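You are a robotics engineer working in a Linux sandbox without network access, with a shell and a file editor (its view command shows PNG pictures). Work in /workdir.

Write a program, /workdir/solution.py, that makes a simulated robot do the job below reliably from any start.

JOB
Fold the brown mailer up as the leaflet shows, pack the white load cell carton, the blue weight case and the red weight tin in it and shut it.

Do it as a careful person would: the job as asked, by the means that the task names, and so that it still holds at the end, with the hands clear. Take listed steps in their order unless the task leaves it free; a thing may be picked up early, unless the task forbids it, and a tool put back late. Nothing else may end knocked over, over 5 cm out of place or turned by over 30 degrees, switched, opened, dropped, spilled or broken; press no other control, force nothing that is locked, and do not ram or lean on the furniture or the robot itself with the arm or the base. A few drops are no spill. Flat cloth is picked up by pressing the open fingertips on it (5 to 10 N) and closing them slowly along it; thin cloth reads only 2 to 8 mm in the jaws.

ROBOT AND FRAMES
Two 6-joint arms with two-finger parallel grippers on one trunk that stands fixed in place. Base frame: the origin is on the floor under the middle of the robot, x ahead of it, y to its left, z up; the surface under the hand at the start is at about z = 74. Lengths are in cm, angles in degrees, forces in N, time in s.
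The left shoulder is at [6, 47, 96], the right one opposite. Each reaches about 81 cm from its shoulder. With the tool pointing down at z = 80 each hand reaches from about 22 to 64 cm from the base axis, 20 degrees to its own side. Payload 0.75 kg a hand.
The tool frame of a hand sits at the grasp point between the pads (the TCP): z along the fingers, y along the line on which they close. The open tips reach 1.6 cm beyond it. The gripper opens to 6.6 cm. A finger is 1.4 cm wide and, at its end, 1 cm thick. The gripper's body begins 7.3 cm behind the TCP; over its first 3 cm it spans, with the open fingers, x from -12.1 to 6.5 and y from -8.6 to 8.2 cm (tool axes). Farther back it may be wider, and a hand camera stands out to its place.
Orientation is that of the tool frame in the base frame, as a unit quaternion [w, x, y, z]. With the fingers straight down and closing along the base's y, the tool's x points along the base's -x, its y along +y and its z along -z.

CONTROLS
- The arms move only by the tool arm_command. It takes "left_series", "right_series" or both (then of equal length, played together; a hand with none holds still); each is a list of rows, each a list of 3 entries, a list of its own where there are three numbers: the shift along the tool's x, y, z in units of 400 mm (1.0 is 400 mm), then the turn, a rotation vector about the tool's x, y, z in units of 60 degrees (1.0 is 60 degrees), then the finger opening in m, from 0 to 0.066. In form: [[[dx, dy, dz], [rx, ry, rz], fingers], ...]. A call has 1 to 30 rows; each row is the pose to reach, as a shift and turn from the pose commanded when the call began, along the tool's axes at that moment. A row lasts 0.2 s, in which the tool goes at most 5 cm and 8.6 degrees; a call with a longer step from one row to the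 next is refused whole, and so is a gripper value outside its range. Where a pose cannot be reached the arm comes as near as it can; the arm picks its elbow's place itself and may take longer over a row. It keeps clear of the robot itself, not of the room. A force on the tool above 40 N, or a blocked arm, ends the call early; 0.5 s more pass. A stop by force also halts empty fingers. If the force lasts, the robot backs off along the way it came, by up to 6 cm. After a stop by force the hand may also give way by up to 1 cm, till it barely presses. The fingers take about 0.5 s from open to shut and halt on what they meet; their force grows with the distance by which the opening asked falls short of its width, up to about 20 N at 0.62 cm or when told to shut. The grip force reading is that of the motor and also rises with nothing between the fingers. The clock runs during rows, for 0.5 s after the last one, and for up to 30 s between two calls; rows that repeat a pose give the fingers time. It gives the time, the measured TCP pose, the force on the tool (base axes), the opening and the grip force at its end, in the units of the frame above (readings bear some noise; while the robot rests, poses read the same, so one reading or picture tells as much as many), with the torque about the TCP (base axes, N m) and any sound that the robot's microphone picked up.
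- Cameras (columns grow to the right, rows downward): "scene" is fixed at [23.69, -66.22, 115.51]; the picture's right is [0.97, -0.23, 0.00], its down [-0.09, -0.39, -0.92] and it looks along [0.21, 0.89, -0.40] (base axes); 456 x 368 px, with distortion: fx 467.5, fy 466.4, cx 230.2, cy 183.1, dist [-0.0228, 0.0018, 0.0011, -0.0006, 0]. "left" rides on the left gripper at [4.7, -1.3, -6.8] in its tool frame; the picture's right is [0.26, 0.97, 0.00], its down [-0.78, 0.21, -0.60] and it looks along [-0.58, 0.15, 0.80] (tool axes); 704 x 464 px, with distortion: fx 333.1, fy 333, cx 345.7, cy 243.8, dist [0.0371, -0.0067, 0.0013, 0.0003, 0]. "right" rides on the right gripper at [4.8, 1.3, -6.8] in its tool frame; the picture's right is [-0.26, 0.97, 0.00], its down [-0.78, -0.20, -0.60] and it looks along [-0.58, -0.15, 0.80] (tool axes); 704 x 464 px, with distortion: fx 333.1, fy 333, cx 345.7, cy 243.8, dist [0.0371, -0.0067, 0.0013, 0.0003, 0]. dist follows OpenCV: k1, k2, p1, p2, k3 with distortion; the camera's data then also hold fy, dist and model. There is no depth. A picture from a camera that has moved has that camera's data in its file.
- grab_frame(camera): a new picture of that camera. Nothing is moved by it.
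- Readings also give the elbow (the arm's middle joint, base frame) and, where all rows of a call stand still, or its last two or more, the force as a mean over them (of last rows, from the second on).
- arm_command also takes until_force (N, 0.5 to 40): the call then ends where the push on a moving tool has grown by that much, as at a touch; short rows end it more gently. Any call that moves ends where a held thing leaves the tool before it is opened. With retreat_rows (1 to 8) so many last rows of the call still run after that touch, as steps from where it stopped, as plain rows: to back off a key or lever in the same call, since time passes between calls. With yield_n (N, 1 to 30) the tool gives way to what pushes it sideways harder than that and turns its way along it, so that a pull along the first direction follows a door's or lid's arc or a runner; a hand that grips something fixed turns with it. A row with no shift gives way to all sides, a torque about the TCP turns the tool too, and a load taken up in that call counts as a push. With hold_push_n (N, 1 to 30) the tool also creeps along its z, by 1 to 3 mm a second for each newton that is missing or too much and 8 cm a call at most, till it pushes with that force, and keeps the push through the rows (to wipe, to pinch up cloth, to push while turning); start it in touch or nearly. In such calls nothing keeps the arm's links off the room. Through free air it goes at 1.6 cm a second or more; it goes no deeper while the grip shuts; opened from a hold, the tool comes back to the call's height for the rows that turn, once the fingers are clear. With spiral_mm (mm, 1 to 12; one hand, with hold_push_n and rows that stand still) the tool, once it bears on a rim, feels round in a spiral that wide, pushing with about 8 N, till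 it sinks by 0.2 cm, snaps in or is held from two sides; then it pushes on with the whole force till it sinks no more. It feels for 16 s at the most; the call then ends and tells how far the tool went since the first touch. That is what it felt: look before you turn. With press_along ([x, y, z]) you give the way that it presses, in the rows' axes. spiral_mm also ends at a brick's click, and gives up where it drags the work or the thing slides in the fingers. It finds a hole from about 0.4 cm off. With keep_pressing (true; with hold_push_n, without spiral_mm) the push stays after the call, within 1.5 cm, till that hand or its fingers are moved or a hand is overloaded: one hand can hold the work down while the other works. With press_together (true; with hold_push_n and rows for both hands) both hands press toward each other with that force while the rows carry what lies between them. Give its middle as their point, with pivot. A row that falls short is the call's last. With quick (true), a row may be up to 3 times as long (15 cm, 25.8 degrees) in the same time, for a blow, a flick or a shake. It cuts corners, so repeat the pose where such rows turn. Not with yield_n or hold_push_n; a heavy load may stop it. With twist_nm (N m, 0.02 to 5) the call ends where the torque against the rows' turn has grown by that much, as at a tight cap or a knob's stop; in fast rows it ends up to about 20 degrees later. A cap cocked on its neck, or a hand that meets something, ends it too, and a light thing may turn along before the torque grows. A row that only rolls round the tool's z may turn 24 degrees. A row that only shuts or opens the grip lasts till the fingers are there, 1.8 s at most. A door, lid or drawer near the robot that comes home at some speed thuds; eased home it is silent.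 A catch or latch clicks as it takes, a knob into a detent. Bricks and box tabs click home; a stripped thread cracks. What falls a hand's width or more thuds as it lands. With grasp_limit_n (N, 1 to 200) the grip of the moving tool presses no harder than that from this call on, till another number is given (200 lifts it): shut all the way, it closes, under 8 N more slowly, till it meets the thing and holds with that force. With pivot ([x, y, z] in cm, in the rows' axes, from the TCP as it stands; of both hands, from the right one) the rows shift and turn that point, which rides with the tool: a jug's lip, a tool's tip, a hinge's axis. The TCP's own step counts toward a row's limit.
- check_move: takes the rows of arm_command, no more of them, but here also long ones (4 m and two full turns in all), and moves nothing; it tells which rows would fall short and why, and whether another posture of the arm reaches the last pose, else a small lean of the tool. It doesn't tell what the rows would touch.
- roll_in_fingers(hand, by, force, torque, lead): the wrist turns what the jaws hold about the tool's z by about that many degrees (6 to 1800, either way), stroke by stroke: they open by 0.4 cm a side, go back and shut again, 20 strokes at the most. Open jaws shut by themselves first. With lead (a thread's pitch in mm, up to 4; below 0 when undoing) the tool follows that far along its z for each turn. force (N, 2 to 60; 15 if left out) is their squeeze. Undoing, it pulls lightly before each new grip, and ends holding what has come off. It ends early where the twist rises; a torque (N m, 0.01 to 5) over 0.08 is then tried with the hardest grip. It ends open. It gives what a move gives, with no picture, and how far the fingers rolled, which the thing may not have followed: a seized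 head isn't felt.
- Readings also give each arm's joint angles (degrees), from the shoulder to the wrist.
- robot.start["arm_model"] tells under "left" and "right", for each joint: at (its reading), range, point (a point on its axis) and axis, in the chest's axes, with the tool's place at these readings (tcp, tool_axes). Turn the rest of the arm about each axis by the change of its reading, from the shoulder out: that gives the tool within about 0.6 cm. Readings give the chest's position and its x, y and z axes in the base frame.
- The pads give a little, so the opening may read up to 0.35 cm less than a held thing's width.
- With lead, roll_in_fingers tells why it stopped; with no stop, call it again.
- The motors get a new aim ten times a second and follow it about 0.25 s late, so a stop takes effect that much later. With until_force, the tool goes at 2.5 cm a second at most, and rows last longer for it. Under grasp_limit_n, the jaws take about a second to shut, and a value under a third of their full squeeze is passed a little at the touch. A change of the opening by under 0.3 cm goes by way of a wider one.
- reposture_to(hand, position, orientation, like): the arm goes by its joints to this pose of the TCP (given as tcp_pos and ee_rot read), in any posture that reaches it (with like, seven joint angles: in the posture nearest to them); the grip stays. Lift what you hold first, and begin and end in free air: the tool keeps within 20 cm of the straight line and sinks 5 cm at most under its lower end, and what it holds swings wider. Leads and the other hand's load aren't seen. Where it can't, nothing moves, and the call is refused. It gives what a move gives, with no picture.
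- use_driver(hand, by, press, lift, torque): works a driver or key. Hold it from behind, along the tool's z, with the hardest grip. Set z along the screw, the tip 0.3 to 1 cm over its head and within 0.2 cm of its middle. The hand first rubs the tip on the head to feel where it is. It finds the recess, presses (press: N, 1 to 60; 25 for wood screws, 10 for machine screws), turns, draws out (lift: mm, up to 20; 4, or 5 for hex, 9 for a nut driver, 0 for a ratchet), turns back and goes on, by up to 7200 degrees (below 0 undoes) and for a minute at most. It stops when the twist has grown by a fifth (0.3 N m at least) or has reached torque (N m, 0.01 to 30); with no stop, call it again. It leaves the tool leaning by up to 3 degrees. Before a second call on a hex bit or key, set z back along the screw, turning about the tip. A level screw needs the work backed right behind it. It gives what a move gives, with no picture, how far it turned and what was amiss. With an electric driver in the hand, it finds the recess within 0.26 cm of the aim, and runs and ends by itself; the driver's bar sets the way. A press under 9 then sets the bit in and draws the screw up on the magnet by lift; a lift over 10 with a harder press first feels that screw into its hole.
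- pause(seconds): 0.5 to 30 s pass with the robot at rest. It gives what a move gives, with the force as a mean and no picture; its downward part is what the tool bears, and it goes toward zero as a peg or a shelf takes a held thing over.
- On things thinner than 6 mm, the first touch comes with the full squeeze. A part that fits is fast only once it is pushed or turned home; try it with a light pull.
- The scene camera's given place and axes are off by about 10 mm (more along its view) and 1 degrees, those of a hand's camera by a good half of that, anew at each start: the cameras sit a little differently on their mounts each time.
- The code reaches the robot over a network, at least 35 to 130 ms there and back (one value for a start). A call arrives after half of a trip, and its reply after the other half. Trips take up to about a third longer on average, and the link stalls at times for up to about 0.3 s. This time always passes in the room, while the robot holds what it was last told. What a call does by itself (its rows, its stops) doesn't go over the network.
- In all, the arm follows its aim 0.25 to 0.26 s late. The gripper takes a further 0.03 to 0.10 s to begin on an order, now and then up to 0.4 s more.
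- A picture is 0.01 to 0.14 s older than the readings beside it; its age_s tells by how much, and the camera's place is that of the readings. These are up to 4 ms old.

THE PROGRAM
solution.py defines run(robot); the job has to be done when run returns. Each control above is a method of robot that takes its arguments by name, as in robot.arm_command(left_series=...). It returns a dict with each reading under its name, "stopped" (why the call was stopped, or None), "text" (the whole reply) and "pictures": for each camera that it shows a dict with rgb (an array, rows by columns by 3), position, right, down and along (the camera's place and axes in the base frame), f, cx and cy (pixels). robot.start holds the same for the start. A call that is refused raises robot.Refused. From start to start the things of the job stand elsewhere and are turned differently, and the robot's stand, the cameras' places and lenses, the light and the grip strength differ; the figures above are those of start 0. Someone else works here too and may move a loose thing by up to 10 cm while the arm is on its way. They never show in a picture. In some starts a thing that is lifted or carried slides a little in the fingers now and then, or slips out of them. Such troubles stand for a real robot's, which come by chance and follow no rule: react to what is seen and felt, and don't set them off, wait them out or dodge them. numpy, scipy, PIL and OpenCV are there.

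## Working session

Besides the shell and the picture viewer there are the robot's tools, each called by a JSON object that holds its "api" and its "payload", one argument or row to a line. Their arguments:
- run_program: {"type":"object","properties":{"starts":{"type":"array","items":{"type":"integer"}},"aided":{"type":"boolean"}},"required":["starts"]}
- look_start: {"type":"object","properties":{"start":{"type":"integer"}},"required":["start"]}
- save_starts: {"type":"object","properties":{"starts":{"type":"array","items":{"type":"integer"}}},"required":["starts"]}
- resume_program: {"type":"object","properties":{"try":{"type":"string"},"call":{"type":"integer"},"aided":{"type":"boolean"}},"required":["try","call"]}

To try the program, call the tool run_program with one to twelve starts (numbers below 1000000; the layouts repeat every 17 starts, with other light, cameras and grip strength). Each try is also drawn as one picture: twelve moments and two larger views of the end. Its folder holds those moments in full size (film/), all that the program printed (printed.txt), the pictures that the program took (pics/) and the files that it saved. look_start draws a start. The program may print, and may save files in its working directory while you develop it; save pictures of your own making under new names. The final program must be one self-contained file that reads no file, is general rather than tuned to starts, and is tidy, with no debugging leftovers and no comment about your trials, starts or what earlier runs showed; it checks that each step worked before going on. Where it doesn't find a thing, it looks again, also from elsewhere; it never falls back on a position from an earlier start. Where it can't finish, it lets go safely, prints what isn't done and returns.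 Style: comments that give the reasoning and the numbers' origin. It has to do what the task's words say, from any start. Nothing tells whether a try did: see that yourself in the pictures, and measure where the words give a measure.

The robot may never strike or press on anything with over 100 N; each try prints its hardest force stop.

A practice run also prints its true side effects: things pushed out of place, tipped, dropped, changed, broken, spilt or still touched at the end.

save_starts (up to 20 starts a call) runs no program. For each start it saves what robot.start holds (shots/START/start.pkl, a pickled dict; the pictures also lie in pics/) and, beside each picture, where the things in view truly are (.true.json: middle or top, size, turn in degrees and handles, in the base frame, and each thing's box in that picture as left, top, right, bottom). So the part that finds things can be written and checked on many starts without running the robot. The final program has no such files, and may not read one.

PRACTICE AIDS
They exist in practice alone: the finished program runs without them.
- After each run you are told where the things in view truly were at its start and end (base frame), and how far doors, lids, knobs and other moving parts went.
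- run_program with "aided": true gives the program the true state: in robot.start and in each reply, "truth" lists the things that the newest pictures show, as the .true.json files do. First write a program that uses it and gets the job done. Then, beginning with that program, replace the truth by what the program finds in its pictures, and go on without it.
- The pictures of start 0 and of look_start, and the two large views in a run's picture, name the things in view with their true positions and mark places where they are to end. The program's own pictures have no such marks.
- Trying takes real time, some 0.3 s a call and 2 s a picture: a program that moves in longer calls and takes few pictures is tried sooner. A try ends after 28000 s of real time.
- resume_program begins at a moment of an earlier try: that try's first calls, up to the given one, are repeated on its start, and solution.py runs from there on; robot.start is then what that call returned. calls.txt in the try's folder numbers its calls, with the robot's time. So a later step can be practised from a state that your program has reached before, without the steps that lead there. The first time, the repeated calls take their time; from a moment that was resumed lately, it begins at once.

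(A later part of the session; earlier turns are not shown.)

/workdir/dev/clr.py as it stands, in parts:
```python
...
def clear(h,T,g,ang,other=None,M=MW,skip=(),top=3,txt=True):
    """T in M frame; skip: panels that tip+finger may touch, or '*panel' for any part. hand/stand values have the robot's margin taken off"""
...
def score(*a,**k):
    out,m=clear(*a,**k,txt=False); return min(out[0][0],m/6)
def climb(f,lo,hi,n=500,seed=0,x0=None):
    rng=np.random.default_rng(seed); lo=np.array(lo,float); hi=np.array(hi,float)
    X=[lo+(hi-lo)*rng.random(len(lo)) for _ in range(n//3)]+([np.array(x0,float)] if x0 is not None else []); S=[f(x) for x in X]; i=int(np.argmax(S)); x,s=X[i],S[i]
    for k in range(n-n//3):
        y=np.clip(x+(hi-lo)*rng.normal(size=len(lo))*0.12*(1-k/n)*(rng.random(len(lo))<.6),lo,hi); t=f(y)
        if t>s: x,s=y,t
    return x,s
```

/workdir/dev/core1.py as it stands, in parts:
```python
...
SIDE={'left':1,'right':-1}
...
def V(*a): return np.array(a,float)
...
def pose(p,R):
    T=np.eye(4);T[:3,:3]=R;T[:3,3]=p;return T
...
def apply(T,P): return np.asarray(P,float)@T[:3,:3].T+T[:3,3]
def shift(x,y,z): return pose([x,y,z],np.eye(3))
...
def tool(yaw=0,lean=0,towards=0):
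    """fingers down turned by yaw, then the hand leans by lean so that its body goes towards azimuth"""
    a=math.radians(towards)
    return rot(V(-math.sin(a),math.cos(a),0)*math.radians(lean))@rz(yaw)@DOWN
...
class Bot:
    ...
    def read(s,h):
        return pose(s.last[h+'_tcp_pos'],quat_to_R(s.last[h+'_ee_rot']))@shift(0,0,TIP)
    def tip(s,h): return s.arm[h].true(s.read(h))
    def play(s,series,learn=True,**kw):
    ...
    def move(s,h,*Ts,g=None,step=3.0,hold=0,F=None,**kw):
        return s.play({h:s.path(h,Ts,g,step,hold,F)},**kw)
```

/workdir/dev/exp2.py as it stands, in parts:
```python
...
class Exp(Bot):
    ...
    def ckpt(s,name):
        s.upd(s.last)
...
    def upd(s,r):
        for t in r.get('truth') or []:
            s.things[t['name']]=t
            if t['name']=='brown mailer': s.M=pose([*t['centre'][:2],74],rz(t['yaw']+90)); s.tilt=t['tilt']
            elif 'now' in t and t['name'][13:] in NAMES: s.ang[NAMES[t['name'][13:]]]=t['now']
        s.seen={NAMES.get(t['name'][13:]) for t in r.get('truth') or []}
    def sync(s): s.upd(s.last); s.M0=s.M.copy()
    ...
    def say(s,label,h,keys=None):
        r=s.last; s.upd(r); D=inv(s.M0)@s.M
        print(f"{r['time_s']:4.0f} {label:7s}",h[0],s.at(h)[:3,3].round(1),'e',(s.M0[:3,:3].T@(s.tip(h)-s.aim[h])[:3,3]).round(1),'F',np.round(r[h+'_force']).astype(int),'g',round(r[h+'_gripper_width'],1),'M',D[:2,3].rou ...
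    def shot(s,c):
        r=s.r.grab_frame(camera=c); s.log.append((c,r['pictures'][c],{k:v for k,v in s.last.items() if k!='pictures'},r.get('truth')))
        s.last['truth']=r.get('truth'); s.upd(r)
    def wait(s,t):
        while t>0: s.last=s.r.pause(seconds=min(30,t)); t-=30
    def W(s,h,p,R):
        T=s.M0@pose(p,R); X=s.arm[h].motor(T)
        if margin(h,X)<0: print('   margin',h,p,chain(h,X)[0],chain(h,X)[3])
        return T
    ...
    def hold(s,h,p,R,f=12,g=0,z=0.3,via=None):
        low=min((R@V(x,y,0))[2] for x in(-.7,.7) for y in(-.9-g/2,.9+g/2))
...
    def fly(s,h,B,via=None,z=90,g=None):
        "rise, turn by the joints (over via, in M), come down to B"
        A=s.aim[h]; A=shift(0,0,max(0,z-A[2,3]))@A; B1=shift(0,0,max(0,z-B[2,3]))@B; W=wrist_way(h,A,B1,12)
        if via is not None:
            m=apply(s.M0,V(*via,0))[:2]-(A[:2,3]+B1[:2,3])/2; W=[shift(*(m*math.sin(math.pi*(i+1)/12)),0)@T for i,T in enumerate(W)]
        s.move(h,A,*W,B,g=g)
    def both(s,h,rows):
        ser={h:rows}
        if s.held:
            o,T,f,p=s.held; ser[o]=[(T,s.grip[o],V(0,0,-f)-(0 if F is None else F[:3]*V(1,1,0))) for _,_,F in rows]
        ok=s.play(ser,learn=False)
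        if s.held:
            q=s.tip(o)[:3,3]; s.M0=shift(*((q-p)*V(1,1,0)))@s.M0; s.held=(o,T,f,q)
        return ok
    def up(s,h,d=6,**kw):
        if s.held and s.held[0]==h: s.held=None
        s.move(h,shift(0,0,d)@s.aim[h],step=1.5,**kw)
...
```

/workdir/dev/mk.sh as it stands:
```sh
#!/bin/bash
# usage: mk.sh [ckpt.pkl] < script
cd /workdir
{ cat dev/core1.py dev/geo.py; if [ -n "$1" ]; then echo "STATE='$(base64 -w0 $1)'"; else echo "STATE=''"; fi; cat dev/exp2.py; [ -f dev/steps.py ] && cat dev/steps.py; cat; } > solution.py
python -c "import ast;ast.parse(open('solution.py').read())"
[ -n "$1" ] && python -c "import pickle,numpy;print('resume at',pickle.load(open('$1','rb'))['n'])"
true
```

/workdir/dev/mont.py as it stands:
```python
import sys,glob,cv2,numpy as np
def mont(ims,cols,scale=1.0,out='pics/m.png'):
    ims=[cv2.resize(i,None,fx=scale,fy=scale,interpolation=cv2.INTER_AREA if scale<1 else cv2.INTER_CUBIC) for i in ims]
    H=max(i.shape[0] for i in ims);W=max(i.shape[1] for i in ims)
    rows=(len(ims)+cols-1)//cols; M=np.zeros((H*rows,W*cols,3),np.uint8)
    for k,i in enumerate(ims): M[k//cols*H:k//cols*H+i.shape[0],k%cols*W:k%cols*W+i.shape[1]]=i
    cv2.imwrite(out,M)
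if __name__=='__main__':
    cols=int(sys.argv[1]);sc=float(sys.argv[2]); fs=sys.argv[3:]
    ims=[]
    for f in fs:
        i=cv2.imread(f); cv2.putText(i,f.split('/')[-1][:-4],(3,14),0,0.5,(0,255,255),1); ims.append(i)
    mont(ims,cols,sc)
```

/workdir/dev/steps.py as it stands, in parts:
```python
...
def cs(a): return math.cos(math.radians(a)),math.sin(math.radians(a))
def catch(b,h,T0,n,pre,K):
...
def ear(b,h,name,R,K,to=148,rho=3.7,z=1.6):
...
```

```bash
cd /workdir/dev; cat exp2.py steps.py clr.py
```

```text
import pickle,base64
np.set_printoptions(suppress=True,linewidth=170,precision=2)
CAL={'left':([0.48,-0.1,-0.64-0.25,-1.23,2.44,-0.71],[-0.21,0.14,-0.29,0.53,-0.11,-0.08-0.2]),'right':([0.54,0.63,-0.71-0.12,-1.22,-1.33,1.99],[0.46,-0.11,-0.46,-0.54,0.17,0.27])}
NAMES={'front wall':'front','back wall':'back','lid':'lid','tuck flap':'tuck'}
for _n,_s in(('L','left'),('R','right')):
    NAMES.update({_s+' '+a:_n+b for a,b in(('front ear','fear'),('back ear','bear'),('outer wall','outer'),('wall top','top'),('inner wall','inner'),('lid wing','wing'))})
def nat(lean,towards,spin=0): return tool(towards+180+spin,lean,towards)
class Count:
    def __init__(s,r,n): s.r=r; s.n=n; s.start=r.start
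    def __getattr__(s,k):
        def f(**kw): s.n+=1; return getattr(s.r,k)(**kw)
        return f
class Exp(Bot):
    def __init__(s,robot):
        st=pickle.loads(base64.b64decode(STATE)) if STATE else {}
        super().__init__(Count(robot,st.pop('n',0))); s.M=np.eye(4); s.tilt=0; s.ang={}; s.things={}; s.log=[]; s.held=None
        for h in HANDS:
            dq,bb=CAL[h]; s.arm[h].off=V(*dq); s.arm[h].base=shift(35,0,74)@twist(np.r_[np.radians(bb[:3]),bb[3:]])@shift(-35,0,-74); s.aim[h]=s.tip(h)
        for h,d in st.pop('arms',{}).items(): s.arm[h].__dict__.update(d)
        s.upd(robot.start); s.M0=s.M.copy(); s.__dict__.update(st)
    def ckpt(s,name):
        s.upd(s.last)
        pickle.dump(dict(n=s.r.n,cmd=s.cmd,aim=s.aim,grip=s.grip,M0=s.M0,ang=s.ang,things=s.things,held=s.held,arms={h:s.arm[h].__dict__ for h in HANDS}),open(f'ck_{name}.pkl','wb')); print('CKPT',name,s.r.n)
    def upd(s,r):
        for t in r.get('truth') or []:
            s.things[t['name']]=t
            if t['name']=='brown mailer': s.M=pose([*t['centre'][:2],74],rz(t['yaw']+90)); s.tilt=t['tilt']
            elif 'now' in t and t['name'][13:] in NAMES: s.ang[NAMES[t['name'][13:]]]=t['now']
        s.seen={NAMES.get(t['name'][13:]) for t in r.get('truth') or []}
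    def sync(s): s.upd(s.last); s.M0=s.M.copy()
    def at(s,h): return inv(s.M0)@s.tip(h)
    def say(s,label,h,keys=None):
        r=s.last; s.upd(r); D=inv(s.M0)@s.M
        print(f"{r['time_s']:4.0f} {label:7s}",h[0],s.at(h)[:3,3].round(1),'e',(s.M0[:3,:3].T@(s.tip(h)-s.aim[h])[:3,3]).round(1),'F',np.round(r[h+'_force']).astype(int),'g',round(r[h+'_gripper_width'],1),'M',D[:2,3].round(1),round(math.degrees(math.atan2(D[1,0],D[0,0]))),s.tilt,' '.join(f"{k}{'=' if k in s.seen else '~'}{v:.0f}" for k,v in s.ang.items() if (abs(v)>1 if keys is None else k in keys.split())))
    def shot(s,c):
        r=s.r.grab_frame(camera=c); s.log.append((c,r['pictures'][c],{k:v for k,v in s.last.items() if k!='pictures'},r.get('truth')))
        s.last['truth']=r.get('truth'); s.upd(r)
    def wait(s,t):
        while t>0: s.last=s.r.pause(seconds=min(30,t)); t-=30
    def W(s,h,p,R):
        T=s.M0@pose(p,R); X=s.arm[h].motor(T)
        if margin(h,X)<0: print('   margin',h,p,chain(h,X)[0],chain(h,X)[3])
        return T
    def go(s,h,p,R,**kw): return s.move(h,s.W(h,p,R),**kw)
    def via(s,h,pts,**kw): return s.move(h,*[s.W(h,p,R) for p,R in pts],**kw)
    def settle(s,h,tol=0.12):
        for _ in range(3):
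            if gap(s.tip(h),s.aim[h])[0]<tol: break
            s.move(h,s.aim[h],hold=1)
    def hold(s,h,p,R,f=12,g=0,z=0.3,via=None):
        low=min((R@V(x,y,0))[2] for x in(-.7,.7) for y in(-.9-g/2,.9+g/2))
        s.fly(h,s.W(h,[*p,z-low+5],R),g=g,z=84,via=via); s.go(h,[*p,z-low+0.8],R,hold=1)
        s.go(h,[*p,z-low],R,step=0.3,hold=2,F=V(0,0,-f),learn=False); s.say('hold',h,''); s.held=(h,s.aim[h],f,s.tip(h)[:3,3])
    def fly(s,h,B,via=None,z=90,g=None):
        "rise, turn by the joints (over via, in M), come down to B"
        A=s.aim[h]; A=shift(0,0,max(0,z-A[2,3]))@A; B1=shift(0,0,max(0,z-B[2,3]))@B; W=wrist_way(h,A,B1,12)
        if via is not None:
            m=apply(s.M0,V(*via,0))[:2]-(A[:2,3]+B1[:2,3])/2; W=[shift(*(m*math.sin(math.pi*(i+1)/12)),0)@T for i,T in enumerate(W)]
        s.move(h,A,*W,B,g=g)
    def both(s,h,rows):
        ser={h:rows}
        if s.held:
            o,T,f,p=s.held; ser[o]=[(T,s.grip[o],V(0,0,-f)-(0 if F is None else F[:3]*V(1,1,0))) for _,_,F in rows]
        ok=s.play(ser,learn=False)
        if s.held:
            q=s.tip(o)[:3,3]; s.M0=shift(*((q-p)*V(1,1,0)))@s.M0; s.held=(o,T,f,q)
        return ok
    def up(s,h,d=6,**kw):
        if s.held and s.held[0]==h: s.held=None
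        s.move(h,shift(0,0,d)@s.aim[h],step=1.5,**kw)
    def save(s): pickle.dump(s.log,open('log.pkl','wb'))
def swing(b,h,Tof,H,axis,Pof,angles,width,g=None,K=None,set0=0,fmax=14,every=3,extra=None,press=0):
    "Tof(a): tip pose, Pof(a): contact point, both in M; hinge point H, axis"
    g=b.grip[h] if g is None else g; Rm=b.M0[:3,:3]; more=0; a0=angles[0]
    def row(a):
        T=b.M0@Tof(a); P=Pof(a); t=np.cross(axis,P-H); r=np.linalg.norm(t); t=Rm@t/r; P=apply(b.M0,P)
        el=np.clip(a-set0,0,10.5+0.445*(a-10.5)); f=np.clip(0.025*width*el/r+more,-2,fmax); F=t*f+(Rm@extra(a) if extra else 0)
        return T,g,np.r_[F,np.cross(P-T[:3,3],F)],P,t,r,f
    for i,a1 in enumerate(angles[1:]):
        n=max(2,int(abs(a1-a0)/4+.99),int(gap(Tof(a0),Tof(a1))[0]/0.8+.99))
        b.both(h,[row(a)[:3] for a in np.linspace(a0,a1,n+1)[1:]]); a0=a1
        T,_,_,P,t,r,f=row(a1); lag=(P-apply(b.tip(h)@inv(T),P))@t; more+=1.5*lag
        if K and (i%every==every-1 or i==len(angles)-2): b.say(f'{a1:.0f} f{f:.1f} lag{lag:.1f}',h,K)

Z=V(0,0,1)
def cs(a): return math.cos(math.radians(a)),math.sin(math.radians(a))
def catch(b,h,T0,n,pre,K):
    "bring the fingertip against the edge at table level; n outward (world)"
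    out=lambda u,z: shift(*(n*u+Z*z))@T0; dep=lambda: (T0[:3,3]-b.tip(h)[:3,3])@n
    b.move(h,out(0.7,4),g=0); b.move(h,out(0.7,0.7),hold=1)
    b.move(h,out(0.7,0),step=0.3,hold=1,learn=False,F=V(0,0,-2)); z0=b.tip(h)[2,3]-T0[2,3]; d0=dep(); log=[d0]
    for f in (pre,pre+1.5,pre+3,pre+4.5):
        b.move(h,out(-0.1,z0),step=0.4,hold=2,learn=False,F=-f*n-2*Z); d=dep(); log.append(d)
        if d>0.1 or (d>-0.3 and d-d0<0.08): break
        d0=d
    print('   catch z0 %.2f z %.2f'%(z0,b.tip(h)[2,3]-T0[2,3]),np.round(log,2))
    b.play({h:[(out(-0.1,z0+0.12*s),0,-(f+(pre-f)*s)*n-2*(1-s)*Z) for s in np.linspace(0,1,10)]},learn=False); b.say('caught',h,K)
def flap(b,h,hinge,az,r,width,yaw,K,to=150,pre=3.0,leans=([15,60,150],[0,25,35]),thick=0.9):
    n=V(*cs(az),0); H=V(*hinge,CARD/2); axis=np.cross(n,Z); Rm=b.M0[:3,:3]
    def geo(a):
        c,s=cs(a); u=n*c+Z*s; m=n*s-Z*c; l=np.interp(a,*leans); d=np.interp(a,[0,30,45,65,85],[0,.1,.3,.9,1.3]); c,s=cs(l); w=n*s+Z*c; o=n*c-Z*s
        P=H+m*CARD/2+u*(r if a+l<90 else r-d); C=P-w*d if a+l<90 else P
        return pose(C+o*thick,tool(yaw,l,az)),P,u
    catch(b,h,b.M0@geo(0)[0],Rm@n,pre,K)
    swing(b,h,lambda a:geo(a)[0],H,axis,lambda a:geo(a)[1],[1.5]+list(range(10,to,10))+[to,to],width,K=K,every=2,extra=lambda a:-geo(a)[2]*np.interp(a,[45,70],[pre,0]))
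    return geo

def ear(b,h,name,R,K,to=148,rho=3.7,z=1.6):
    wall='front' if name[1]=='f' else 'back'; F=frames({wall:b.ang[wall]})[wall]; _,H,axis,_=PANELS[name]; sx=-1 if wall=='front' else 1; sy=1 if name[0]=='L' else -1
    H=apply(F,H+V(sx*(5.65+z),0,0)); axis=F[:3,:3]@axis; u0=V(0,sy,0); low=min((R@V(x,y,0))[2] for x in(-.7,.7) for y in(-.9,.9))
    P=lambda a: H+rot(axis*math.radians(a))@u0*rho
    def T(a):
        m=-np.cross(axis,P(a)-H)/rho; t=max(-(R@V(x*w,y*v,-d))@m for d,w,v in((0,.7,.9),(2,1.3,1)) for x in(-1,1) for y in(-1,1))
        return pose(P(a)+m*(t+CARD/2),R)
    a0=b.ang.get(name,0); A=b.M0@T(a0-15); b.fly(h,shift(0,5*sy,3)@A,g=0,z=84,via=(0,22*sy)); b.move(h,A,step=1.5)
    swing(b,h,T,H,axis,P,[a0-15]+list(range(15,to,20))+[to,to],5.3,K=K,every=3)
    b.wait(20); b.say('held',h,K); b.both(h,[(b.M0@T(a),0,None) for a in range(to-6,75,-6)]); b.move(h,shift(0,2*sy,8)@b.aim[h],step=1.5); b.say('free',h,K)

GW=pose([18,9.6,.15],rz(-10)@tool(0,90,90))
def back_wall(b):
    h='left'; K='lid back'
    A=np.array([(0,0,48),(20,0,35),(40,0,20),(60,0,10),(100,-5,0),(115,-17,0),(130,-40,0),(155,-88,0)])
    ang=lambda a:dict(back=a,lid=np.interp(a,A[:,0],A[:,1]),Lwing=np.interp(a,A[:,0],A[:,2]))
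    Tof=lambda a: frames(ang(a))['Lwing']@GW; Pof=lambda a: spot(ang(a),'back',11.42,5)
    swing(b,h,Tof,V(5.65,0,.15),V(0,-1,0),Pof,list(range(0,151,10))+[155,155],17,K=K,every=4)
    b.wait(20); b.say('held',h,K); L=frames(dict(back=86,lid=-48,Lwing=8))['Lwing']@GW
    b.move(h,*[b.M0@frames(dict(back=155-69*s,lid=-88+40*s,Lwing=8*s))['Lwing']@GW for s in(.25,.5,.75,1)],step=0.7); b.up('right',5)
    b.move(h,pose([42.3,8,74],np.eye(3))@L,step=0.7,hold=1)
    b.move(h,b.aim[h],g=3,hold=3); b.move(h,b.aim[h]@shift(0,0,-6),step=1); b.shot('scene'); b.sync(); print(b.M0[:2,3]); b.say('free',h,K)
def front_wall(b):
    h='left'; K='front'
    b.hold('right',(2,-10),tool(68,33,-78),f=16); b.sync()
    b.fly(h,b.W(h,(-13,-3,8),tool(-90)),via=(-8,18),z=86,g=0)
    geo=flap(b,h,(-5.65,-6),180,5.7,17,-90,K,to=148)
    b.wait(20); b.say('held',h,K)
    b.both(h,[(b.M0@geo(a)[0],0,None) for a in range(140,70,-5)]); b.move(h,shift(-1,0,6)@b.aim[h]); b.shot('scene'); b.sync(); b.say('free',h,K)
def ears(b,n):
    h,o=('left','right') if n=='L' else ('right','left'); s=SIDE[h]
    b.up(h,5); b.fly(h,b.W(h,(-6,s*20,12),tool(-170*s,30,90*s)),z=86)
    b.up(o,6); b.hold(o,(-.8,-4.5) if s>0 else (-.5,3),tool(170,18,-95) if s>0 else tool(-150,22,92),f=16); b.sync()
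    ear(b,h,n+'fear',tool(-185,30,80) if s>0 else tool(170,30,-78),n+'fear front'); b.sync()
    ear(b,h,n+'bear',tool(-170,38,115) if s>0 else tool(140,33,-115),n+'bear back'); b.sync()
exec(open('/workdir/dev/core1.py').read()); exec(open('/workdir/dev/geo.py').read())
np.set_printoptions(suppress=True,linewidth=170,precision=1)
from scipy.spatial import cKDTree
def nat(lean,towards,spin=0): return tool(towards+180+spin,lean,towards)
def boxpts(x0,x1,y0,y1,d0,d1,sp=1.5):
    g=[np.linspace(a,b,int(abs(b-a)/sp)+2) for a,b in((x0,x1),(y0,y1),(-d0,-d1))]
    G=np.stack(np.meshgrid(*g,indexing='ij'),-1); m=np.ones(G.shape[:3],bool); m[1:-1,1:-1,1:-1]=False
    return G[m]
_c={}
PARTS=['tip','finger','rail','d405','cam','wrist']
def gripper(g):
    g=round(g,1)
    if g in _c: return _c[g]
    parts={}; f=[]
    for d in np.arange(0,8.6,1):
        o=max(0.9,np.interp(d,[0,2,4,6,8.5],[.1,1,1.9,2.5,2.7])); w=np.interp(d,[0,.5,7,8.5],[.7,.7,2.8,2.3])
        f+=[(x,s*(g/2+y),-d) for s in(1,-1) for y in(0,o) for x in(-w,0,w)]
    f=np.array(f); parts['tip']=f[f[:,2]>-1.2]; parts['finger']=f[f[:,2]<=-1.2]
    parts['rail']=boxpts(-2.8,2.8,-7.8,7.8,8.6,12)
    parts['d405']=np.r_[boxpts(-11.5,-7,-2.3,2.3,10.5,15.3),boxpts(-7,-3,-1.5,1.5,12,14.5)]
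    parts['cam']=np.r_[boxpts(4.6,6.6,-2.3,2.3,8.6,11),boxpts(3,4.6,-1.5,1.5,9.5,10.4)]
    parts['wrist']=boxpts(-3.5,3.5,-3.5,3.5,12,25,2.5)
    P=np.concatenate([parts[k] for k in PARTS]); lab=np.concatenate([[i]*len(parts[k]) for i,k in enumerate(PARTS)])
    _c[g]=P,lab,cKDTree(P); return _c[g]
def polydist(P,poly):
    a=poly[None];b=np.roll(poly,-1,0)[None];p=P[:,None,:2];e=b-a
    t=np.clip(((p-a)*e).sum(-1)/(e*e).sum(-1),0,1); d=np.linalg.norm(p-a-t[...,None]*e,axis=-1).min(1)
    cr=((a[...,1]>p[...,1])!=(b[...,1]>p[...,1]))&(p[...,0]<a[...,0]+(p[...,1]-a[...,1])*e[...,0]/(e[...,1]+1e-12))
    d[cr.sum(1)%2==1]=0
    return np.hypot(d,P[:,2]-CARD/2)-CARD/2
MW=pose([41,7,74],np.eye(3)); _F={}
def clear(h,T,g,ang,other=None,M=MW,skip=(),top=3,txt=True):
    """T in M frame; skip: panels that tip+finger may touch, or '*panel' for any part. hand/stand values have the robot's margin taken off"""
    key=tuple(sorted(ang.items()))
    if key not in _F: _F[key]={k:inv(v) for k,v in frames(ang).items()}
    F=_F[key]; P0,lab,_=gripper(g); P=apply(T,P0); Pw=apply(M,P); out=[]; body=lab>1
    def add(d,m,name):
        if len(d): i=int(np.argmin(d)); out.append((d[i],PARTS[lab[m][i]],name))
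    add(P[body,2],body,'table'); Q=Pw[body]
    add(np.hypot(np.maximum(Q[:,0]-18,0),np.maximum(Q[:,2]-83,0))-1.5,body,'stand')
    add(np.minimum(*[np.linalg.norm(np.maximum(Q-V(*c),0),axis=1) for c in((31.5,-16,79.2),(36.5,-20,79.2))]),body,'kit')
    add(np.where(Q[:,2]<100,65+(Q[:,2]-74)*0.25-Q[:,0],9),body,'leaflet')
    for k,(_,_,_,poly) in PANELS.items():
        if '*'+k in skip or (F[k][2,2]>0.999 and abs(F[k][2,3])<.1): continue
        Q=apply(F[k],P); m=(abs(Q[:,2])<4)&(Q[:,:2]>poly.min(0)-4).all(1)&(Q[:,:2]<poly.max(0)+4).all(1)
        if k in skip: m&=body
        if m.any(): add(polydist(Q[m],poly),m,k)
    if other is not None:
        To,go=other; m=lab>=0; add(gripper(go)[2].query(apply(inv(To),P),distance_upper_bound=8)[0]-1.5,m,'hand')
    out.sort(); mg=margin(h,M@T)
    if not txt: return out,mg
    return f"reach {mg:3.0f} q {chain(h,M@T)[0].round()} "+' '.join(f'{a}/{b} {d:.1f}' for d,a,b in out[:top])
def score(*a,**k):
    out,m=clear(*a,**k,txt=False); return min(out[0][0],m/6)
def climb(f,lo,hi,n=500,seed=0,x0=None):
    rng=np.random.default_rng(seed); lo=np.array(lo,float); hi=np.array(hi,float)
    X=[lo+(hi-lo)*rng.random(len(lo)) for _ in range(n//3)]+([np.array(x0,float)] if x0 is not None else []); S=[f(x) for x in X]; i=int(np.argmax(S)); x,s=X[i],S[i]
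    for k in range(n-n//3):
        y=np.clip(x+(hi-lo)*rng.normal(size=len(lo))*0.12*(1-k/n)*(rng.random(len(lo))<.6),lo,hi); t=f(y)
        if t>s: x,s=y,t
    return x,s
```

```bash
cd /workdir; cat runs/029_start4/printed.txt | cut -c1-200; ls runs/029_start4 runs/029_start4/film; python dev/mont.py 2>&1 | head -3; ls start0 start0/pics
```

```text
  70 40 f1.8 lag-0.0 l [15.2  9.8  9.1] e [0.5 0.3 0.5] F [11  0 -6] g 0.2 M [-0.  0.] 1 5 back=27 lid=7
  75 80 f3.0 lag-0.4 l [ 7.5  9.8 12.5] e [-0.4  0.3  0.3] F [ 9  2 -5] g 0.2 M [-0.1  0.1] 2 1 back=81 lid=-3
  80 120 f2.6 lag-0.0 l [ 1.9  9.8 11.9] e [-0.3  0.2  0.2] F [2 2 9] g 0.2 M [-0.2  0.1] 3 0 back=114 lid=-13
  85 155 f3.9 lag0.4 l [3.  9.9 9.1] e [0.1 0.3 0.4] F [ 0  5 16] g 0.2 M [-0.3  0.2] 3 0 back=146 lid~-13
  86 155 f4.4 lag0.2 l [2.9 9.9 8.9] e [-0.   0.3  0.3] F [ 2  4 15] g 0.2 M [-0.3  0.2] 3 0 back=148 lid~-13
 107 held    l [2.6 9.9 8.5] e [-0.3  0.3 -0.1] F [ 1  4 10] g 0.2 M [-0.3  0.2] 3 0 back=153 lid~-13
[41.9  7.8]
 118 free    l [12.2 15.3 11.4] e [ 0.2 -0.1 -0. ] F [ 8 -1 -5] g 3.0 M [0. 0.] 0 0 back=83 lid=-48
CKPT back 68
 124 hold    r [  2.1 -10.8   0.6] e [ 0.1 -0.8 -0.3] F [-4 -2 28] g 0.0 M [0. 0.] 0 0 
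   catch z0 0.02 z 0.04 [-0.7   0.29]
 139 caught  l [-11.9  -5.7   0.1] e [ 0.2  0.3 -0.1] F [-6  0 -1] g 0.0 M [0. 0.] 0 1 front=1
 141 20 f1.5 lag0.6 l [-11.8  -5.7   1.2] e [ 0.2  0.3 -0.7] F [-3 -9 -6] g 0.0 M [0. 0.] 0 1 front=12
 144 40 f3.4 lag-0.6 l [-10.5  -5.8   3.6] e [0.5 0.2 0.4] F [-8 -3  1] g 0.0 M [0.  0.1] 0 2 front=41
 146 60 f1.5 lag-0.3 l [-8.9 -6.   4.3] e [0.2 0.  0.3] F [-3 -5  0] g 0.0 M [0.  0.1] -1 1 front=60
 149 80 f2.4 lag-0.4 l [-7.1 -6.1  4.6] e [ 0.3 -0.1  0.5] F [-6  5  3] g 0.0 M [0.  0.1] -1 0 front=81
 151 100 f2.0 lag-0.2 l [-5.5 -6.1  4.5] e [ 0.3 -0.1  0.5] F [-6  4  4] g 0.0 M [0.  0.1] -1 0 front=99
 154 120 f2.3 lag-0.1 l [-4.  -6.1  4. ] e [ 0.4 -0.1  0.5] F [-4  2  6] g 0.0 M [0.  0.1] -1 0 front=119
 156 140 f3.0 lag0.1 l [-2.8 -6.2  3.1] e [ 0.4 -0.2  0.5] F [-4  5  8] g 0.0 M [0.  0.1] -1 0 front=137
 158 148 f4.4 lag0.4 l [-2.5 -6.2  2.8] e [ 0.3 -0.2  0.7] F [-5  4 11] g 0.0 M [0.  0.1] -1 0 front=141
 179 held    l [-2.4 -6.1  2.6] e [ 0.3 -0.2  0.5] F [-3  0 10] g 0.0 M [0.1 0.1] -1 0 front=144
 184 free    l [-8.9 -6.  10. ] e [-0.1  0.2 -0.2] F [ 1  0 -3] g 0.0 M [0. 0.] 0 0 front=86
CKPT front 97
   margin left (-6, 20, 12) [ -16.51    4.74  128.84  -40.02   43.81 -176.69] 31.412353899837278
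 207 hold    r [-1.  -5.   0.4] e [-0.2 -0.5 -0.2] F [-6 -6 23] g 0.0 M [-0.1 -0.1] 0 0 
 218 55 f1.1 lag-0.0 l [-3.5 11.6  1.9] e [-0.  -0.1 -0. ] F [-6  2  2] g 0.0 M [-0. -0.] 0 0 Lfear=44 front=88
 223 115 f1.2 lag-0.3 l [-2.3  7.8  2. ] e [-0.3 -0.1 -0. ] F [-5  5  2] g 0.0 M [0. 0.] 0 0 Lfear=117 front=88
 228 148 f0.9 lag-0.2 l [-3.   5.9  1.9] e [-0.2 -0.  -0.1] F [0 1 1] g 0.0 M [0. 0.] 0 0 Lfear=151 front=84
 248 held    l [-3.   5.9  1.9] e [-0.2 -0.1 -0.1] F [-1  1  1] g 0.0 M [0. 0.] 0 0 Lfear=152 front=84
 253 free    l [-2.9 12.6  9.9] e [-0.3  0.2 -0.1] F [ 1 -1 -4] g 0.0 M [-0.1 -0.1] 0 0 Lfear=91 front=81
 265 55 f-0.1 lag-0.2 l [ 3.7 11.3  2.1] e [ 0.1 -0.3  0.1] F [ 7 -2 -7] g 0.0 M [-0. -0.] 0 0 Lbear=53 back=89
 270 115 f-0.5 lag-0.1 l [2.1 7.7 2.2] e [-0.  -0.1 -0. ] F [-4  5  3] g 0.0 M [-0. -0.] 0 0 Lbear=109 back=89
 274 148 f-0.3 lag-0.0 l [2.8 5.5 2. ] e [-0.2 -0.4 -0.1] F [-4  3  2] g 0.0 M [-0. -0.] 0 0 Lbear=142 back=88
 295 held    l [2.9 5.4 1.9] e [-0.1 -0.5 -0.2] F [-1  2  1] g 0.0 M [ 0.1 -0. ] 0 0 Lbear=143 back=88
 300 free    l [ 2.1 11.9 10.2] e [-0.5 -0.6  0. ] F [ 5 -3 -4] g 0.0 M [ 0. -0.] 0 0 Lbear=86 back=80
CKPT earsL 133
runs/029_start4:
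calls.txt
ck_back.pkl
ck_earsL.pkl
ck_front.pkl
film
film.png
pics
printed.txt
solution.py

runs/029_start4/film:
00_64s.png
01_75s.png
02_107s.png
03_118s.png
04_132s.png
05_147s.png
06_156s.png
07_184s.png
08_207s.png
09_248s.png
10_295s.png
11_300s.png
Traceback (most recent call last):
  File "/workdir/dev/mont.py", line 9, in <module>
    cols=int(sys.argv[1]);sc=float(sys.argv[2]); fs=sys.argv[3:]
start0:
pics

start0/pics:
000_left.json
000_left.png
000_right.json
000_right.png
000_scene.json
000_scene.png
```

View /workdir/start0/pics/000_left.png

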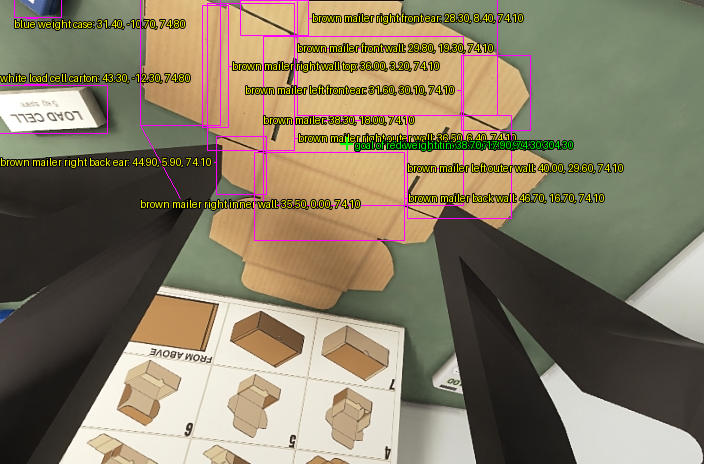

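```bash
cd /workdir; python dev/mont.py 2 1.0 runs/029_start4/film/08_207s.png runs/029_start4/film/09_248s.png runs/029_start4/film/10_295s.png runs/029_start4/film/11_300s.png; python -c "
from PIL import Image; print(Image.open('pics/m.png').size)"
```

```text
(1280, 800)
```

View /workdir/pics/m.png

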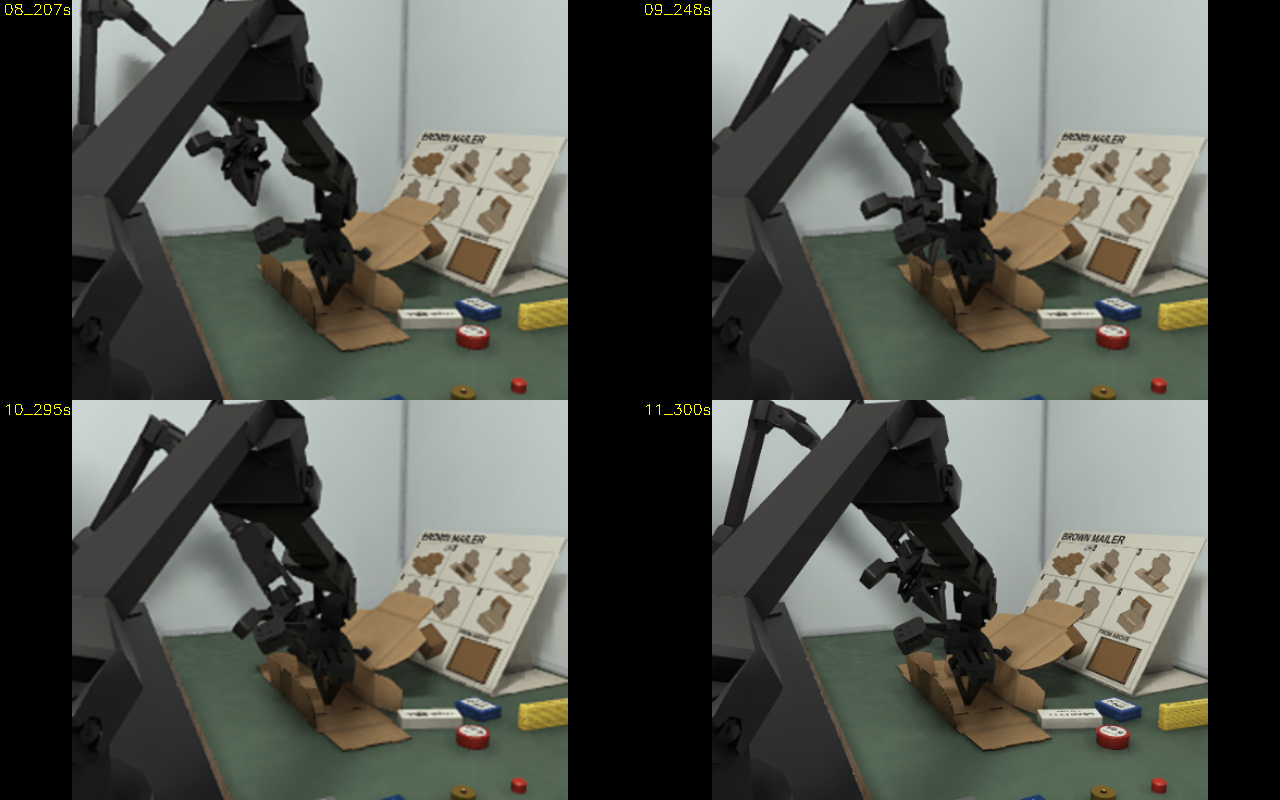

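```bash
cd /workdir; dev/mk.sh runs/029_start4/ck_earsL.pkl <<'E'
def run(robot):
    b=Exp(robot); K='front back lid Lfear Lbear Lwing Rbear'
    b.up('right',8)
    for i in range(6):
        b.shot('scene'); b.upd(b.last); print(round(b.last['time_s']),{k:round(b.ang[k],1) for k in K.split() if k in b.seen}); b.wait(30 if i>0 else 10)
E
```

```text
resume at 133
```

{"api": "resume_program", "payload": {
  "try": "runs/029_start4",
  "call": 133,
  "aided": true
}}

```text
start 4: the program ran to its end; ended at 466 s after 13 calls; force stops 0; side effects: none; picture: runs/030_start4/film.png
truly, at the start (base frame, cm): brown mailer middle [34.8, 8.3, 74.1], turned -77.0 degrees; white load cell carton middle [52.6, -9.3, 74.8], turned 161.0 degrees; brown mailer inside top [35.2, 8.4, 74.3], turned -77.0 degrees; blue weight case middle [61.7, -8.8, 74.8], turned 97.0 degrees; red weight tin middle [54.4, -17.0, 74.8], turned -71.0 degrees; brown mailer left back ear middle [40.5, 20.9, 74.1], turned to 0.0 degrees (shut 90.0, open 0.0); brown mailer left outer wall middle [32.1, 19.8, 74.1], turned to -0.0 degrees (shut 90.0, open 0.0); brown mailer left wall top middle [31.4, 22.9, 74.1], turned to 0.0 degrees (shut 90.0, open 0.0); brown mailer back wall middle [43.1, 10.3, 74.1], turned to -0.0 degrees (shut 90.0, open 0.0); brown mailer left inner wall middle [30.6, 26.0, 74.1], turned to 0.0 degrees (shut 90.0, open 0.0); brown mailer left lid wing middle [49.1, 21.8, 74.1], turned to 0.0 degrees (shut 90.0, open 0.0); blue spacer middle [36.5, -29.0, 74.6], turned -86.0 degrees; brown mailer left front ear middle [24.1, 17.1, 74.1], turned to -0.0 degrees (shut 90.0, open 0.0); thumb nut middle [44.0, -29.0, 74.7], turned 0.0 degrees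; brown mailer lid middle [51.3, 12.2, 74.1], turned to -0.0 degrees (shut 90.0, open 0.0); brown mailer right inner wall middle [38.9, -9.4, 74.1], turned to 0.0 degrees (shut 90.0, open 0.0)
truly, at the end (base frame, cm): brown mailer middle [42.1, 7.6, 74.1], turned -89.0 degrees; white load cell carton middle [52.6, -9.3, 74.8], turned 161.0 degrees; brown mailer inside top [42.5, 7.6, 74.3], turned -89.0 degrees; blue weight case middle [61.7, -8.8, 74.8], turned 97.0 degrees; red weight tin middle [54.4, -17.0, 74.8], turned -71.0 degrees; brown mailer left back ear middle [45.7, 16.4, 77.3], turned to 85.4 degrees (shut 90.0, open 0.0); brown mailer left lid wing middle [53.2, 17.6, 83.1], turned to 7.6 degrees (shut 90.0, open 0.0); brown mailer front wall middle [36.0, 7.6, 77.0], turned to 79.6 degrees (shut 90.0, open 0.0); brown mailer left front ear middle [38.3, 16.7, 77.3], turned to 74.9 degrees (shut 90.0, open 0.0); brown mailer back wall middle [48.3, 7.7, 77.0], turned to 80.2 degrees (shut 90.0, open 0.0); brown mailer right front ear middle [35.9, -3.4, 76.8], turned to -5.9 degrees (shut 90.0, open 0.0); brown mailer left outer wall middle [42.0, 19.4, 74.2], turned to 0.0 degrees (shut 90.0, open 0.0); brown mailer left wall top middle [42.0, 22.6, 74.2], turned to -0.0 degrees (shut 90.0, open 0.0); brown mailer left inner wall middle [41.9, 25.8, 74.2], turned to 0.0 degrees (shut 90.0, open 0.0); brown mailer lid middle [53.4, 7.8, 82.8], turned to -47.8 degrees (shut 90.0, open 0.0); brown mailer right outer wall middle [42.3, -4.1, 74.2], turned to 0.1 degrees (shut 90.0, open 0.0)
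truly, parts that move: brown mailer left back ear turns from 90 (shut) to 0 (open) degrees: 0 at the start, -51 to 143.1 on the way, 85.4 at the end; brown mailer left outer wall turns from 90 (shut) to 0 (open) degrees: -0 at the start, -0 to 0.4 on the way, 0 at the end; brown mailer left wall top turns from 90 (shut) to 0 (open) degrees: 0 at the start, 0 to 0 on the way, -0 at the end; brown mailer back wall turns from 90 (shut) to 0 (open) degrees: -0 at the start, -0 to 152.6 on the way, 80.2 at the end; brown mailer left inner wall turns from 90 (shut) to 0 (open) degrees: 0 at the start, 0 to 0 on the way, 0 at the end; brown mailer left lid wing turns from 90 (shut) to 0 (open) degrees: 0 at the start, -5.9 to 47.9 on the way, 7.6 at the end; brown mailer left front ear turns from 90 (shut) to 0 (open) degrees: -0 at the start, -17.6 to 151.2 on the way, 74.9 at the end; brown mailer lid turns from 90 (shut) to 0 (open) degrees: -0 at the start, -52.8 to 8.1 on the way, -47.8 at the end
301 {'front': 79.6, 'back': 80.2, 'Lfear': 74.9, 'Lbear': 85.4, 'Lwing': 7.6, 'Rbear': -26.7}
312 {'front': 79.6, 'back': 80.2, 'Lfear': 74.9, 'Lbear': 85.4, 'Lwing': 7.6, 'Rbear': -26.7}
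342 {'front': 79.6, 'back': 80.2, 'Lfear': 74.9, 'Lbear': 85.4, 'Lwing': 7.6, 'Rbear': -26.7}
373 {'front': 79.6, 'back': 80.2, 'Lfear': 74.9, 'Lbear': 85.4, 'Lwing': 7.6, 'Rbear': -26.7}
404 {'front': 79.6, 'back': 80.2, 'lid': -47.8, 'Lfear': 74.9, 'Lbear': 85.4, 'Lwing': 7.6}
435 {'front': 79.6, 'back': 80.2, 'lid': -47.8, 'Lfear': 74.9, 'Lbear': 85.4, 'Lwing': 7.6}
```

```bash
cd /workdir
cat > /tmp/a.py <<'E'
exec(open('/workdir/dev/clr.py').read())
M=pose([42,8,74],np.eye(3))
A=dict(front=82,back=82,lid=-48,Lfear=88,Lbear=88,Rfear=88,Rbear=88,Lwing=8)
Ws=[(pose([0,7.5,7],tool(0)),5.5),(pose([0,7.2,3.5],tool(0)),3.5),(pose([0,8.5,2],tool(0)),1),(pose([0,7,9],tool(0,15,90)),2)]
for T,g in Ws: print(clear('left',T,g,A,M=M,skip=('Lfear','Lbear')))
def f(x):
    R=tool(*x[2:]); T=pose([x[0],x[1],.6],R)
    return min(score('right',T,0,A,other=w,M=M) for w in Ws[:2]+Ws[3:])
for seed,(lo,hi) in enumerate([(60,120),(-120,-60),(-30,30),(150,210)]):
    x,s=climb(f,[-2,-5,lo,0,-140],[2,-1,hi,35,-40],n=240,seed=seed); print(x,s,clear('right',pose([x[0],x[1],.6],tool(*x[2:])),0,A,other=Ws[0],M=M))
E
python /tmp/a.py
```

```text
reach  36 q [-41.  34.  86.   0.  60. -41.] wrist/leaflet 9.0 rail/table 15.6 cam/stand 17.1
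reach  32 q [-41.  38.  86.   0.  56. -41.] d405/Lwing 3.5 finger/lid 4.8 wrist/leaflet 9.0
reach  32 q [-40.  38.  89.   0.  53. -40.] d405/Lwing 2.1 d405/lid 2.5 d405/tuck 3.9
reach  42 q [-36.  28.  94. -16.  50. -27.] wrist/leaflet 9.0 rail/table 15.3 cam/stand 17.5
[  -0.6   -3.1  120.    33.5 -110.5] 0.29133978833886864 reach  15 q [ 53.  51.  75.  24.  23. -87.] finger/Rfear 0.3 rail/front 0.6 finger/Rbear 1.5
[ -2.   -5.  -91.7  23.8 -92.4] 0.19184768874520766 reach  18 q [ 51.  52.  68.  21.  42. 129.] finger/Rfear 0.2 finger/Rbear 0.9 finger/front 1.7
[  -1.6   -4.9   22.8   25.  -139.2] 0.08016869943378052 reach  20 q [ 58.  50.  73. -13.  34.  45.] finger/front 0.1 finger/Rfear 0.2 d405/hand 0.5
[  -1.3   -3.5  210.    32.8 -129.4] 0.1706659173035954 reach  12 q [  57.   49.   78.  -10.   20. -144.] finger/front 0.2 finger/Rfear 0.2 cam/hand 2.4
```

```bash
cd /workdir; cat > /tmp/a.py <<'E'
exec(open('/workdir/dev/clr.py').read())
M=pose([42,8,74],np.eye(3))
A=dict(front=82,back=82,lid=-48,Lfear=88,Lbear=88,Rfear=88,Rbear=88,Lwing=8)
for yaw in (0,180):
  Ws=[(pose([0,-7.5,7],tool(yaw)),5.5),(pose([0,-7.2,3.5],tool(yaw)),3.5),(pose([0,-7,9],tool(yaw,15,-90)),2),(pose([0,-8.5,2],tool(yaw)),1),(pose([0,-21,0],tool(yaw)),0)]
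  for T,g in Ws: print(clear('right',T,g,A,M=M,skip=('Rfear','Rbear')))
Ws=[(pose([0,-7.5,7],tool(0)),5.5),(pose([0,-7.2,3.5],tool(0)),3.5),(pose([0,-7,9],tool(0,15,-90)),2)]
for p,R in [((-.5,3),tool(-150,22,92)),((-.3,4),tool(-100,22,92)),((0,4),tool(-90,22,92)),((0,4),tool(90,22,92))]:
    for w in Ws: print(p,clear('left',pose([*p,.6],R),0,A,other=w,M=M,top=4))
E
python /tmp/a.py
```

```text
reach   4 q [53. 64. 28.  0. 88. 53.] wrist/leaflet 9.0 rail/kit 15.6 rail/table 15.6
reach   3 q [53. 67. 28.  0. 84. 53.] finger/lid 4.8 wrist/leaflet 9.0 rail/table 12.1
reach  21 q [50. 49. 55. 11. 65. 46.] wrist/leaflet 9.0 rail/kit 14.6 rail/table 15.3
reach   7 q [52. 63. 39. -0. 78. 52.] d405/Rwing 2.5 d405/lid 2.5 d405/tuck 3.9
reach  26 q [43. 44. 82. -0. 54. 43.] rail/kit 4.3 rail/table 8.6 d405/leaflet 14.1
reach   4 q [  53.   64.   28.    0.   88. -127.] wrist/leaflet 9.0 d405/stand 13.6 rail/kit 15.6
reach   3 q [  53.   67.   28.    0.   84. -127.] finger/lid 4.8 wrist/leaflet 9.0 d405/stand 12.0
reach  21 q [  50.   49.   55.   11.   65. -134.] wrist/leaflet 9.0 d405/stand 14.2 rail/kit 14.6
reach   7 q [  52.   63.   39.   -0.   78. -128.] cam/Rwing 3.7 cam/lid 3.7 rail/Rbear 6.2
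reach  26 q [  43.   44.   82.   -0.   54. -137.] rail/kit 4.3 rail/table 8.6 d405/stand 11.1
(-0.5, 3) reach  27 q [-38.  39.  95. -30.  35. 135.] rail/hand -0.4 finger/Lbear 0.7 finger/Lfear 1.3 cam/Lwing 1.8
(-0.5, 3) reach  27 q [-38.  39.  95. -30.  35. 135.] rail/hand -1.4 finger/Lbear 0.7 finger/Lfear 1.3 cam/Lwing 1.8
(-0.5, 3) reach  27 q [-38.  39.  95. -30.  35. 135.] finger/Lbear 0.7 finger/Lfear 1.3 cam/Lwing 1.8 rail/front 1.8
(-0.3, 4) reach  27 q [-37.  38.  97. -31.  35.  87.] d405/hand -1.3 finger/Lfear 0.1 finger/Lbear 0.4 rail/Lwing 0.9
(-0.3, 4) reach  27 q [-37.  38.  97. -31.  35.  87.] d405/hand -1.3 finger/Lfear 0.1 finger/Lbear 0.4 rail/Lwing 0.9
(-0.3, 4) reach  27 q [-37.  38.  97. -31.  35.  87.] d405/hand -0.9 finger/Lfear 0.1 finger/Lbear 0.4 rail/Lwing 0.9
(0, 4) reach  27 q [-37.  39.  96. -31.  35.  77.] d405/hand -1.3 finger/Lbear -0.1 finger/Lfear -0.1 rail/Lwing 0.3
(0, 4) reach  27 q [-37.  39.  96. -31.  35.  77.] d405/hand -1.2 finger/Lbear -0.1 finger/Lfear -0.1 rail/Lwing 0.3
(0, 4) reach  27 q [-37.  39.  96. -31.  35.  77.] d405/hand -0.7 finger/Lbear -0.1 finger/Lfear -0.1 rail/Lwing 0.3
(0, 4) reach  27 q [ -37.   39.   96.  -31.   35. -103.] finger/Lbear -0.1 finger/Lfear -0.1 rail/Lwing 0.3 rail/lid 1.3
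(0, 4) reach  27 q [ -37.   39.   96.  -31.   35. -103.] cam/hand -0.5 finger/Lbear -0.1 finger/Lfear -0.1 rail/Lwing 0.3
(0, 4) reach  27 q [ -37.   39.   96.  -31.   35. -103.] finger/Lbear -0.1 finger/Lfear -0.1 rail/Lwing 0.3 rail/lid 1.3
```

```bash
cd /workdir; cat >> dev/steps.py <<'E'

def moment(a): return min(a,10.5+0.445*(a-10.5))
def side(b,n,lean0=0,yaw=0,X=0):
    h='left' if n=='L' else 'right'; s=SIDE[h]; az=90*s; Rm=b.M0[:3,:3]; K=' '.join(n+k for k in('outer','top','inner','fear','bear'))+' front back'; k=0.3
    TT=[0,20,45,70,100,125,145,180,225,255,270]
    def geo(t):
        a1=np.interp(t,TT,[0,11,25,40,62,80,91,91,91,91,91]); a2=(t-a1)*np.interp(t,[200,270],[.53,.5]); a3=t-a1-a2
        e=lambda a:V(0,s*cs(a)[0],cs(a)[1]); O=V(X,8.82*s,.15); H=O+5.83*e(a1)+.65*e(a1+a2); u=e(t); m=e(t-90)
        l=np.interp(t,[15,60,110,170,250,270],[0,25,20,lean0,lean0,0]); R=tool(yaw,l,az); w=e(90-l); o=e(-l)
        d=np.interp(t,[0,30,45,65,100,200,255],[0,.1,.3,.9,2.6,2.6,1.6]); edge=t+l<90
        P=H+m*.15+u*(5.48 if edge else 5.48-d); C=P-w*d if edge else P
        C=C+o*np.interp(t+l,[160,200],[.9,0])
        g=np.interp(t,[105,165],[0,5.0])
        if t>165: g=np.clip((8.97+np.interp(t,[180,215],[.6,0])-s*C[1]),0,5.0)
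        r=(P-H)@u; N=k*moment(a3)/r; arm=P-O; cr=lambda F:s*(arm[1]*F[2]-arm[2]*F[1])
        fr=np.clip((k*moment(a1)*1.2-cr(-m*N))/max(cr(u),1),0,N)*(t<200)
        F=-m*N+u*fr-u*np.interp(t,[45,70],[3,0]) if t<215 else -Z*N*abs(m[2])
        return b.M0@pose(C+o*g/2,R),g,Rm@F,apply(b.M0,P),(a1,a2,a3)
    b.fly(h,shift(0,s*1,5)@geo(0)[0],z=86,g=0)
    catch(b,h,geo(0)[0],Rm@V(0,s,0),3,K); more=np.zeros(3); t0=1.5
    for i,t1 in enumerate(list(range(10,271,10))):
        rows=[]
        for t in np.linspace(t0,t1,4)[1:]:
            T,g,F,P,a=geo(t); F=F+more; rows.append((T,g,np.r_[F,np.cross(P-T[:3,3],F)]))
        b.both(h,rows); t0=t1; err=(T-b.tip(h))[:3,3]; more=np.clip(more+1.0*err*V(1,1,0),-3,3)
        if i%2: b.shot('scene') if i%4==1 else 0; b.say(f'{t1} {np.round(a).astype(int)} {more[1]:.1f}',h,K)
    b.play({h:[(T,0,None)]*5},learn=False); b.shot('scene'); b.say('shut',h,K); print(b.last['text'][-300:])
    return T
E
dev/mk.sh runs/029_start4/ck_earsL.pkl <<'E'
def run(robot):
    b=Exp(robot); h,o='right','left'
    b.up(h,8); b.fly(h,b.W(h,(-4,-20,12),tool(170,30,-90)),z=86)
    b.hold(o,(0,4),tool(90,22,92),f=14); b.sync()
    ear(b,h,'Rbear',tool(140,33,-115),'Rbear back'); b.sync()
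    ear(b,h,'Rfear',tool(170,30,-78),'Rfear front'); b.shot('scene'); b.sync(); b.say('ears',h); b.ckpt('earsR')
    T=side(b,'R',lean0=6)
    b.move(h,T,g=3,hold=3); b.up(h,8); b.shot('scene'); b.say('free',h); b.shot('right'); b.ckpt('sideR')
E
```

```text
resume at 133
```

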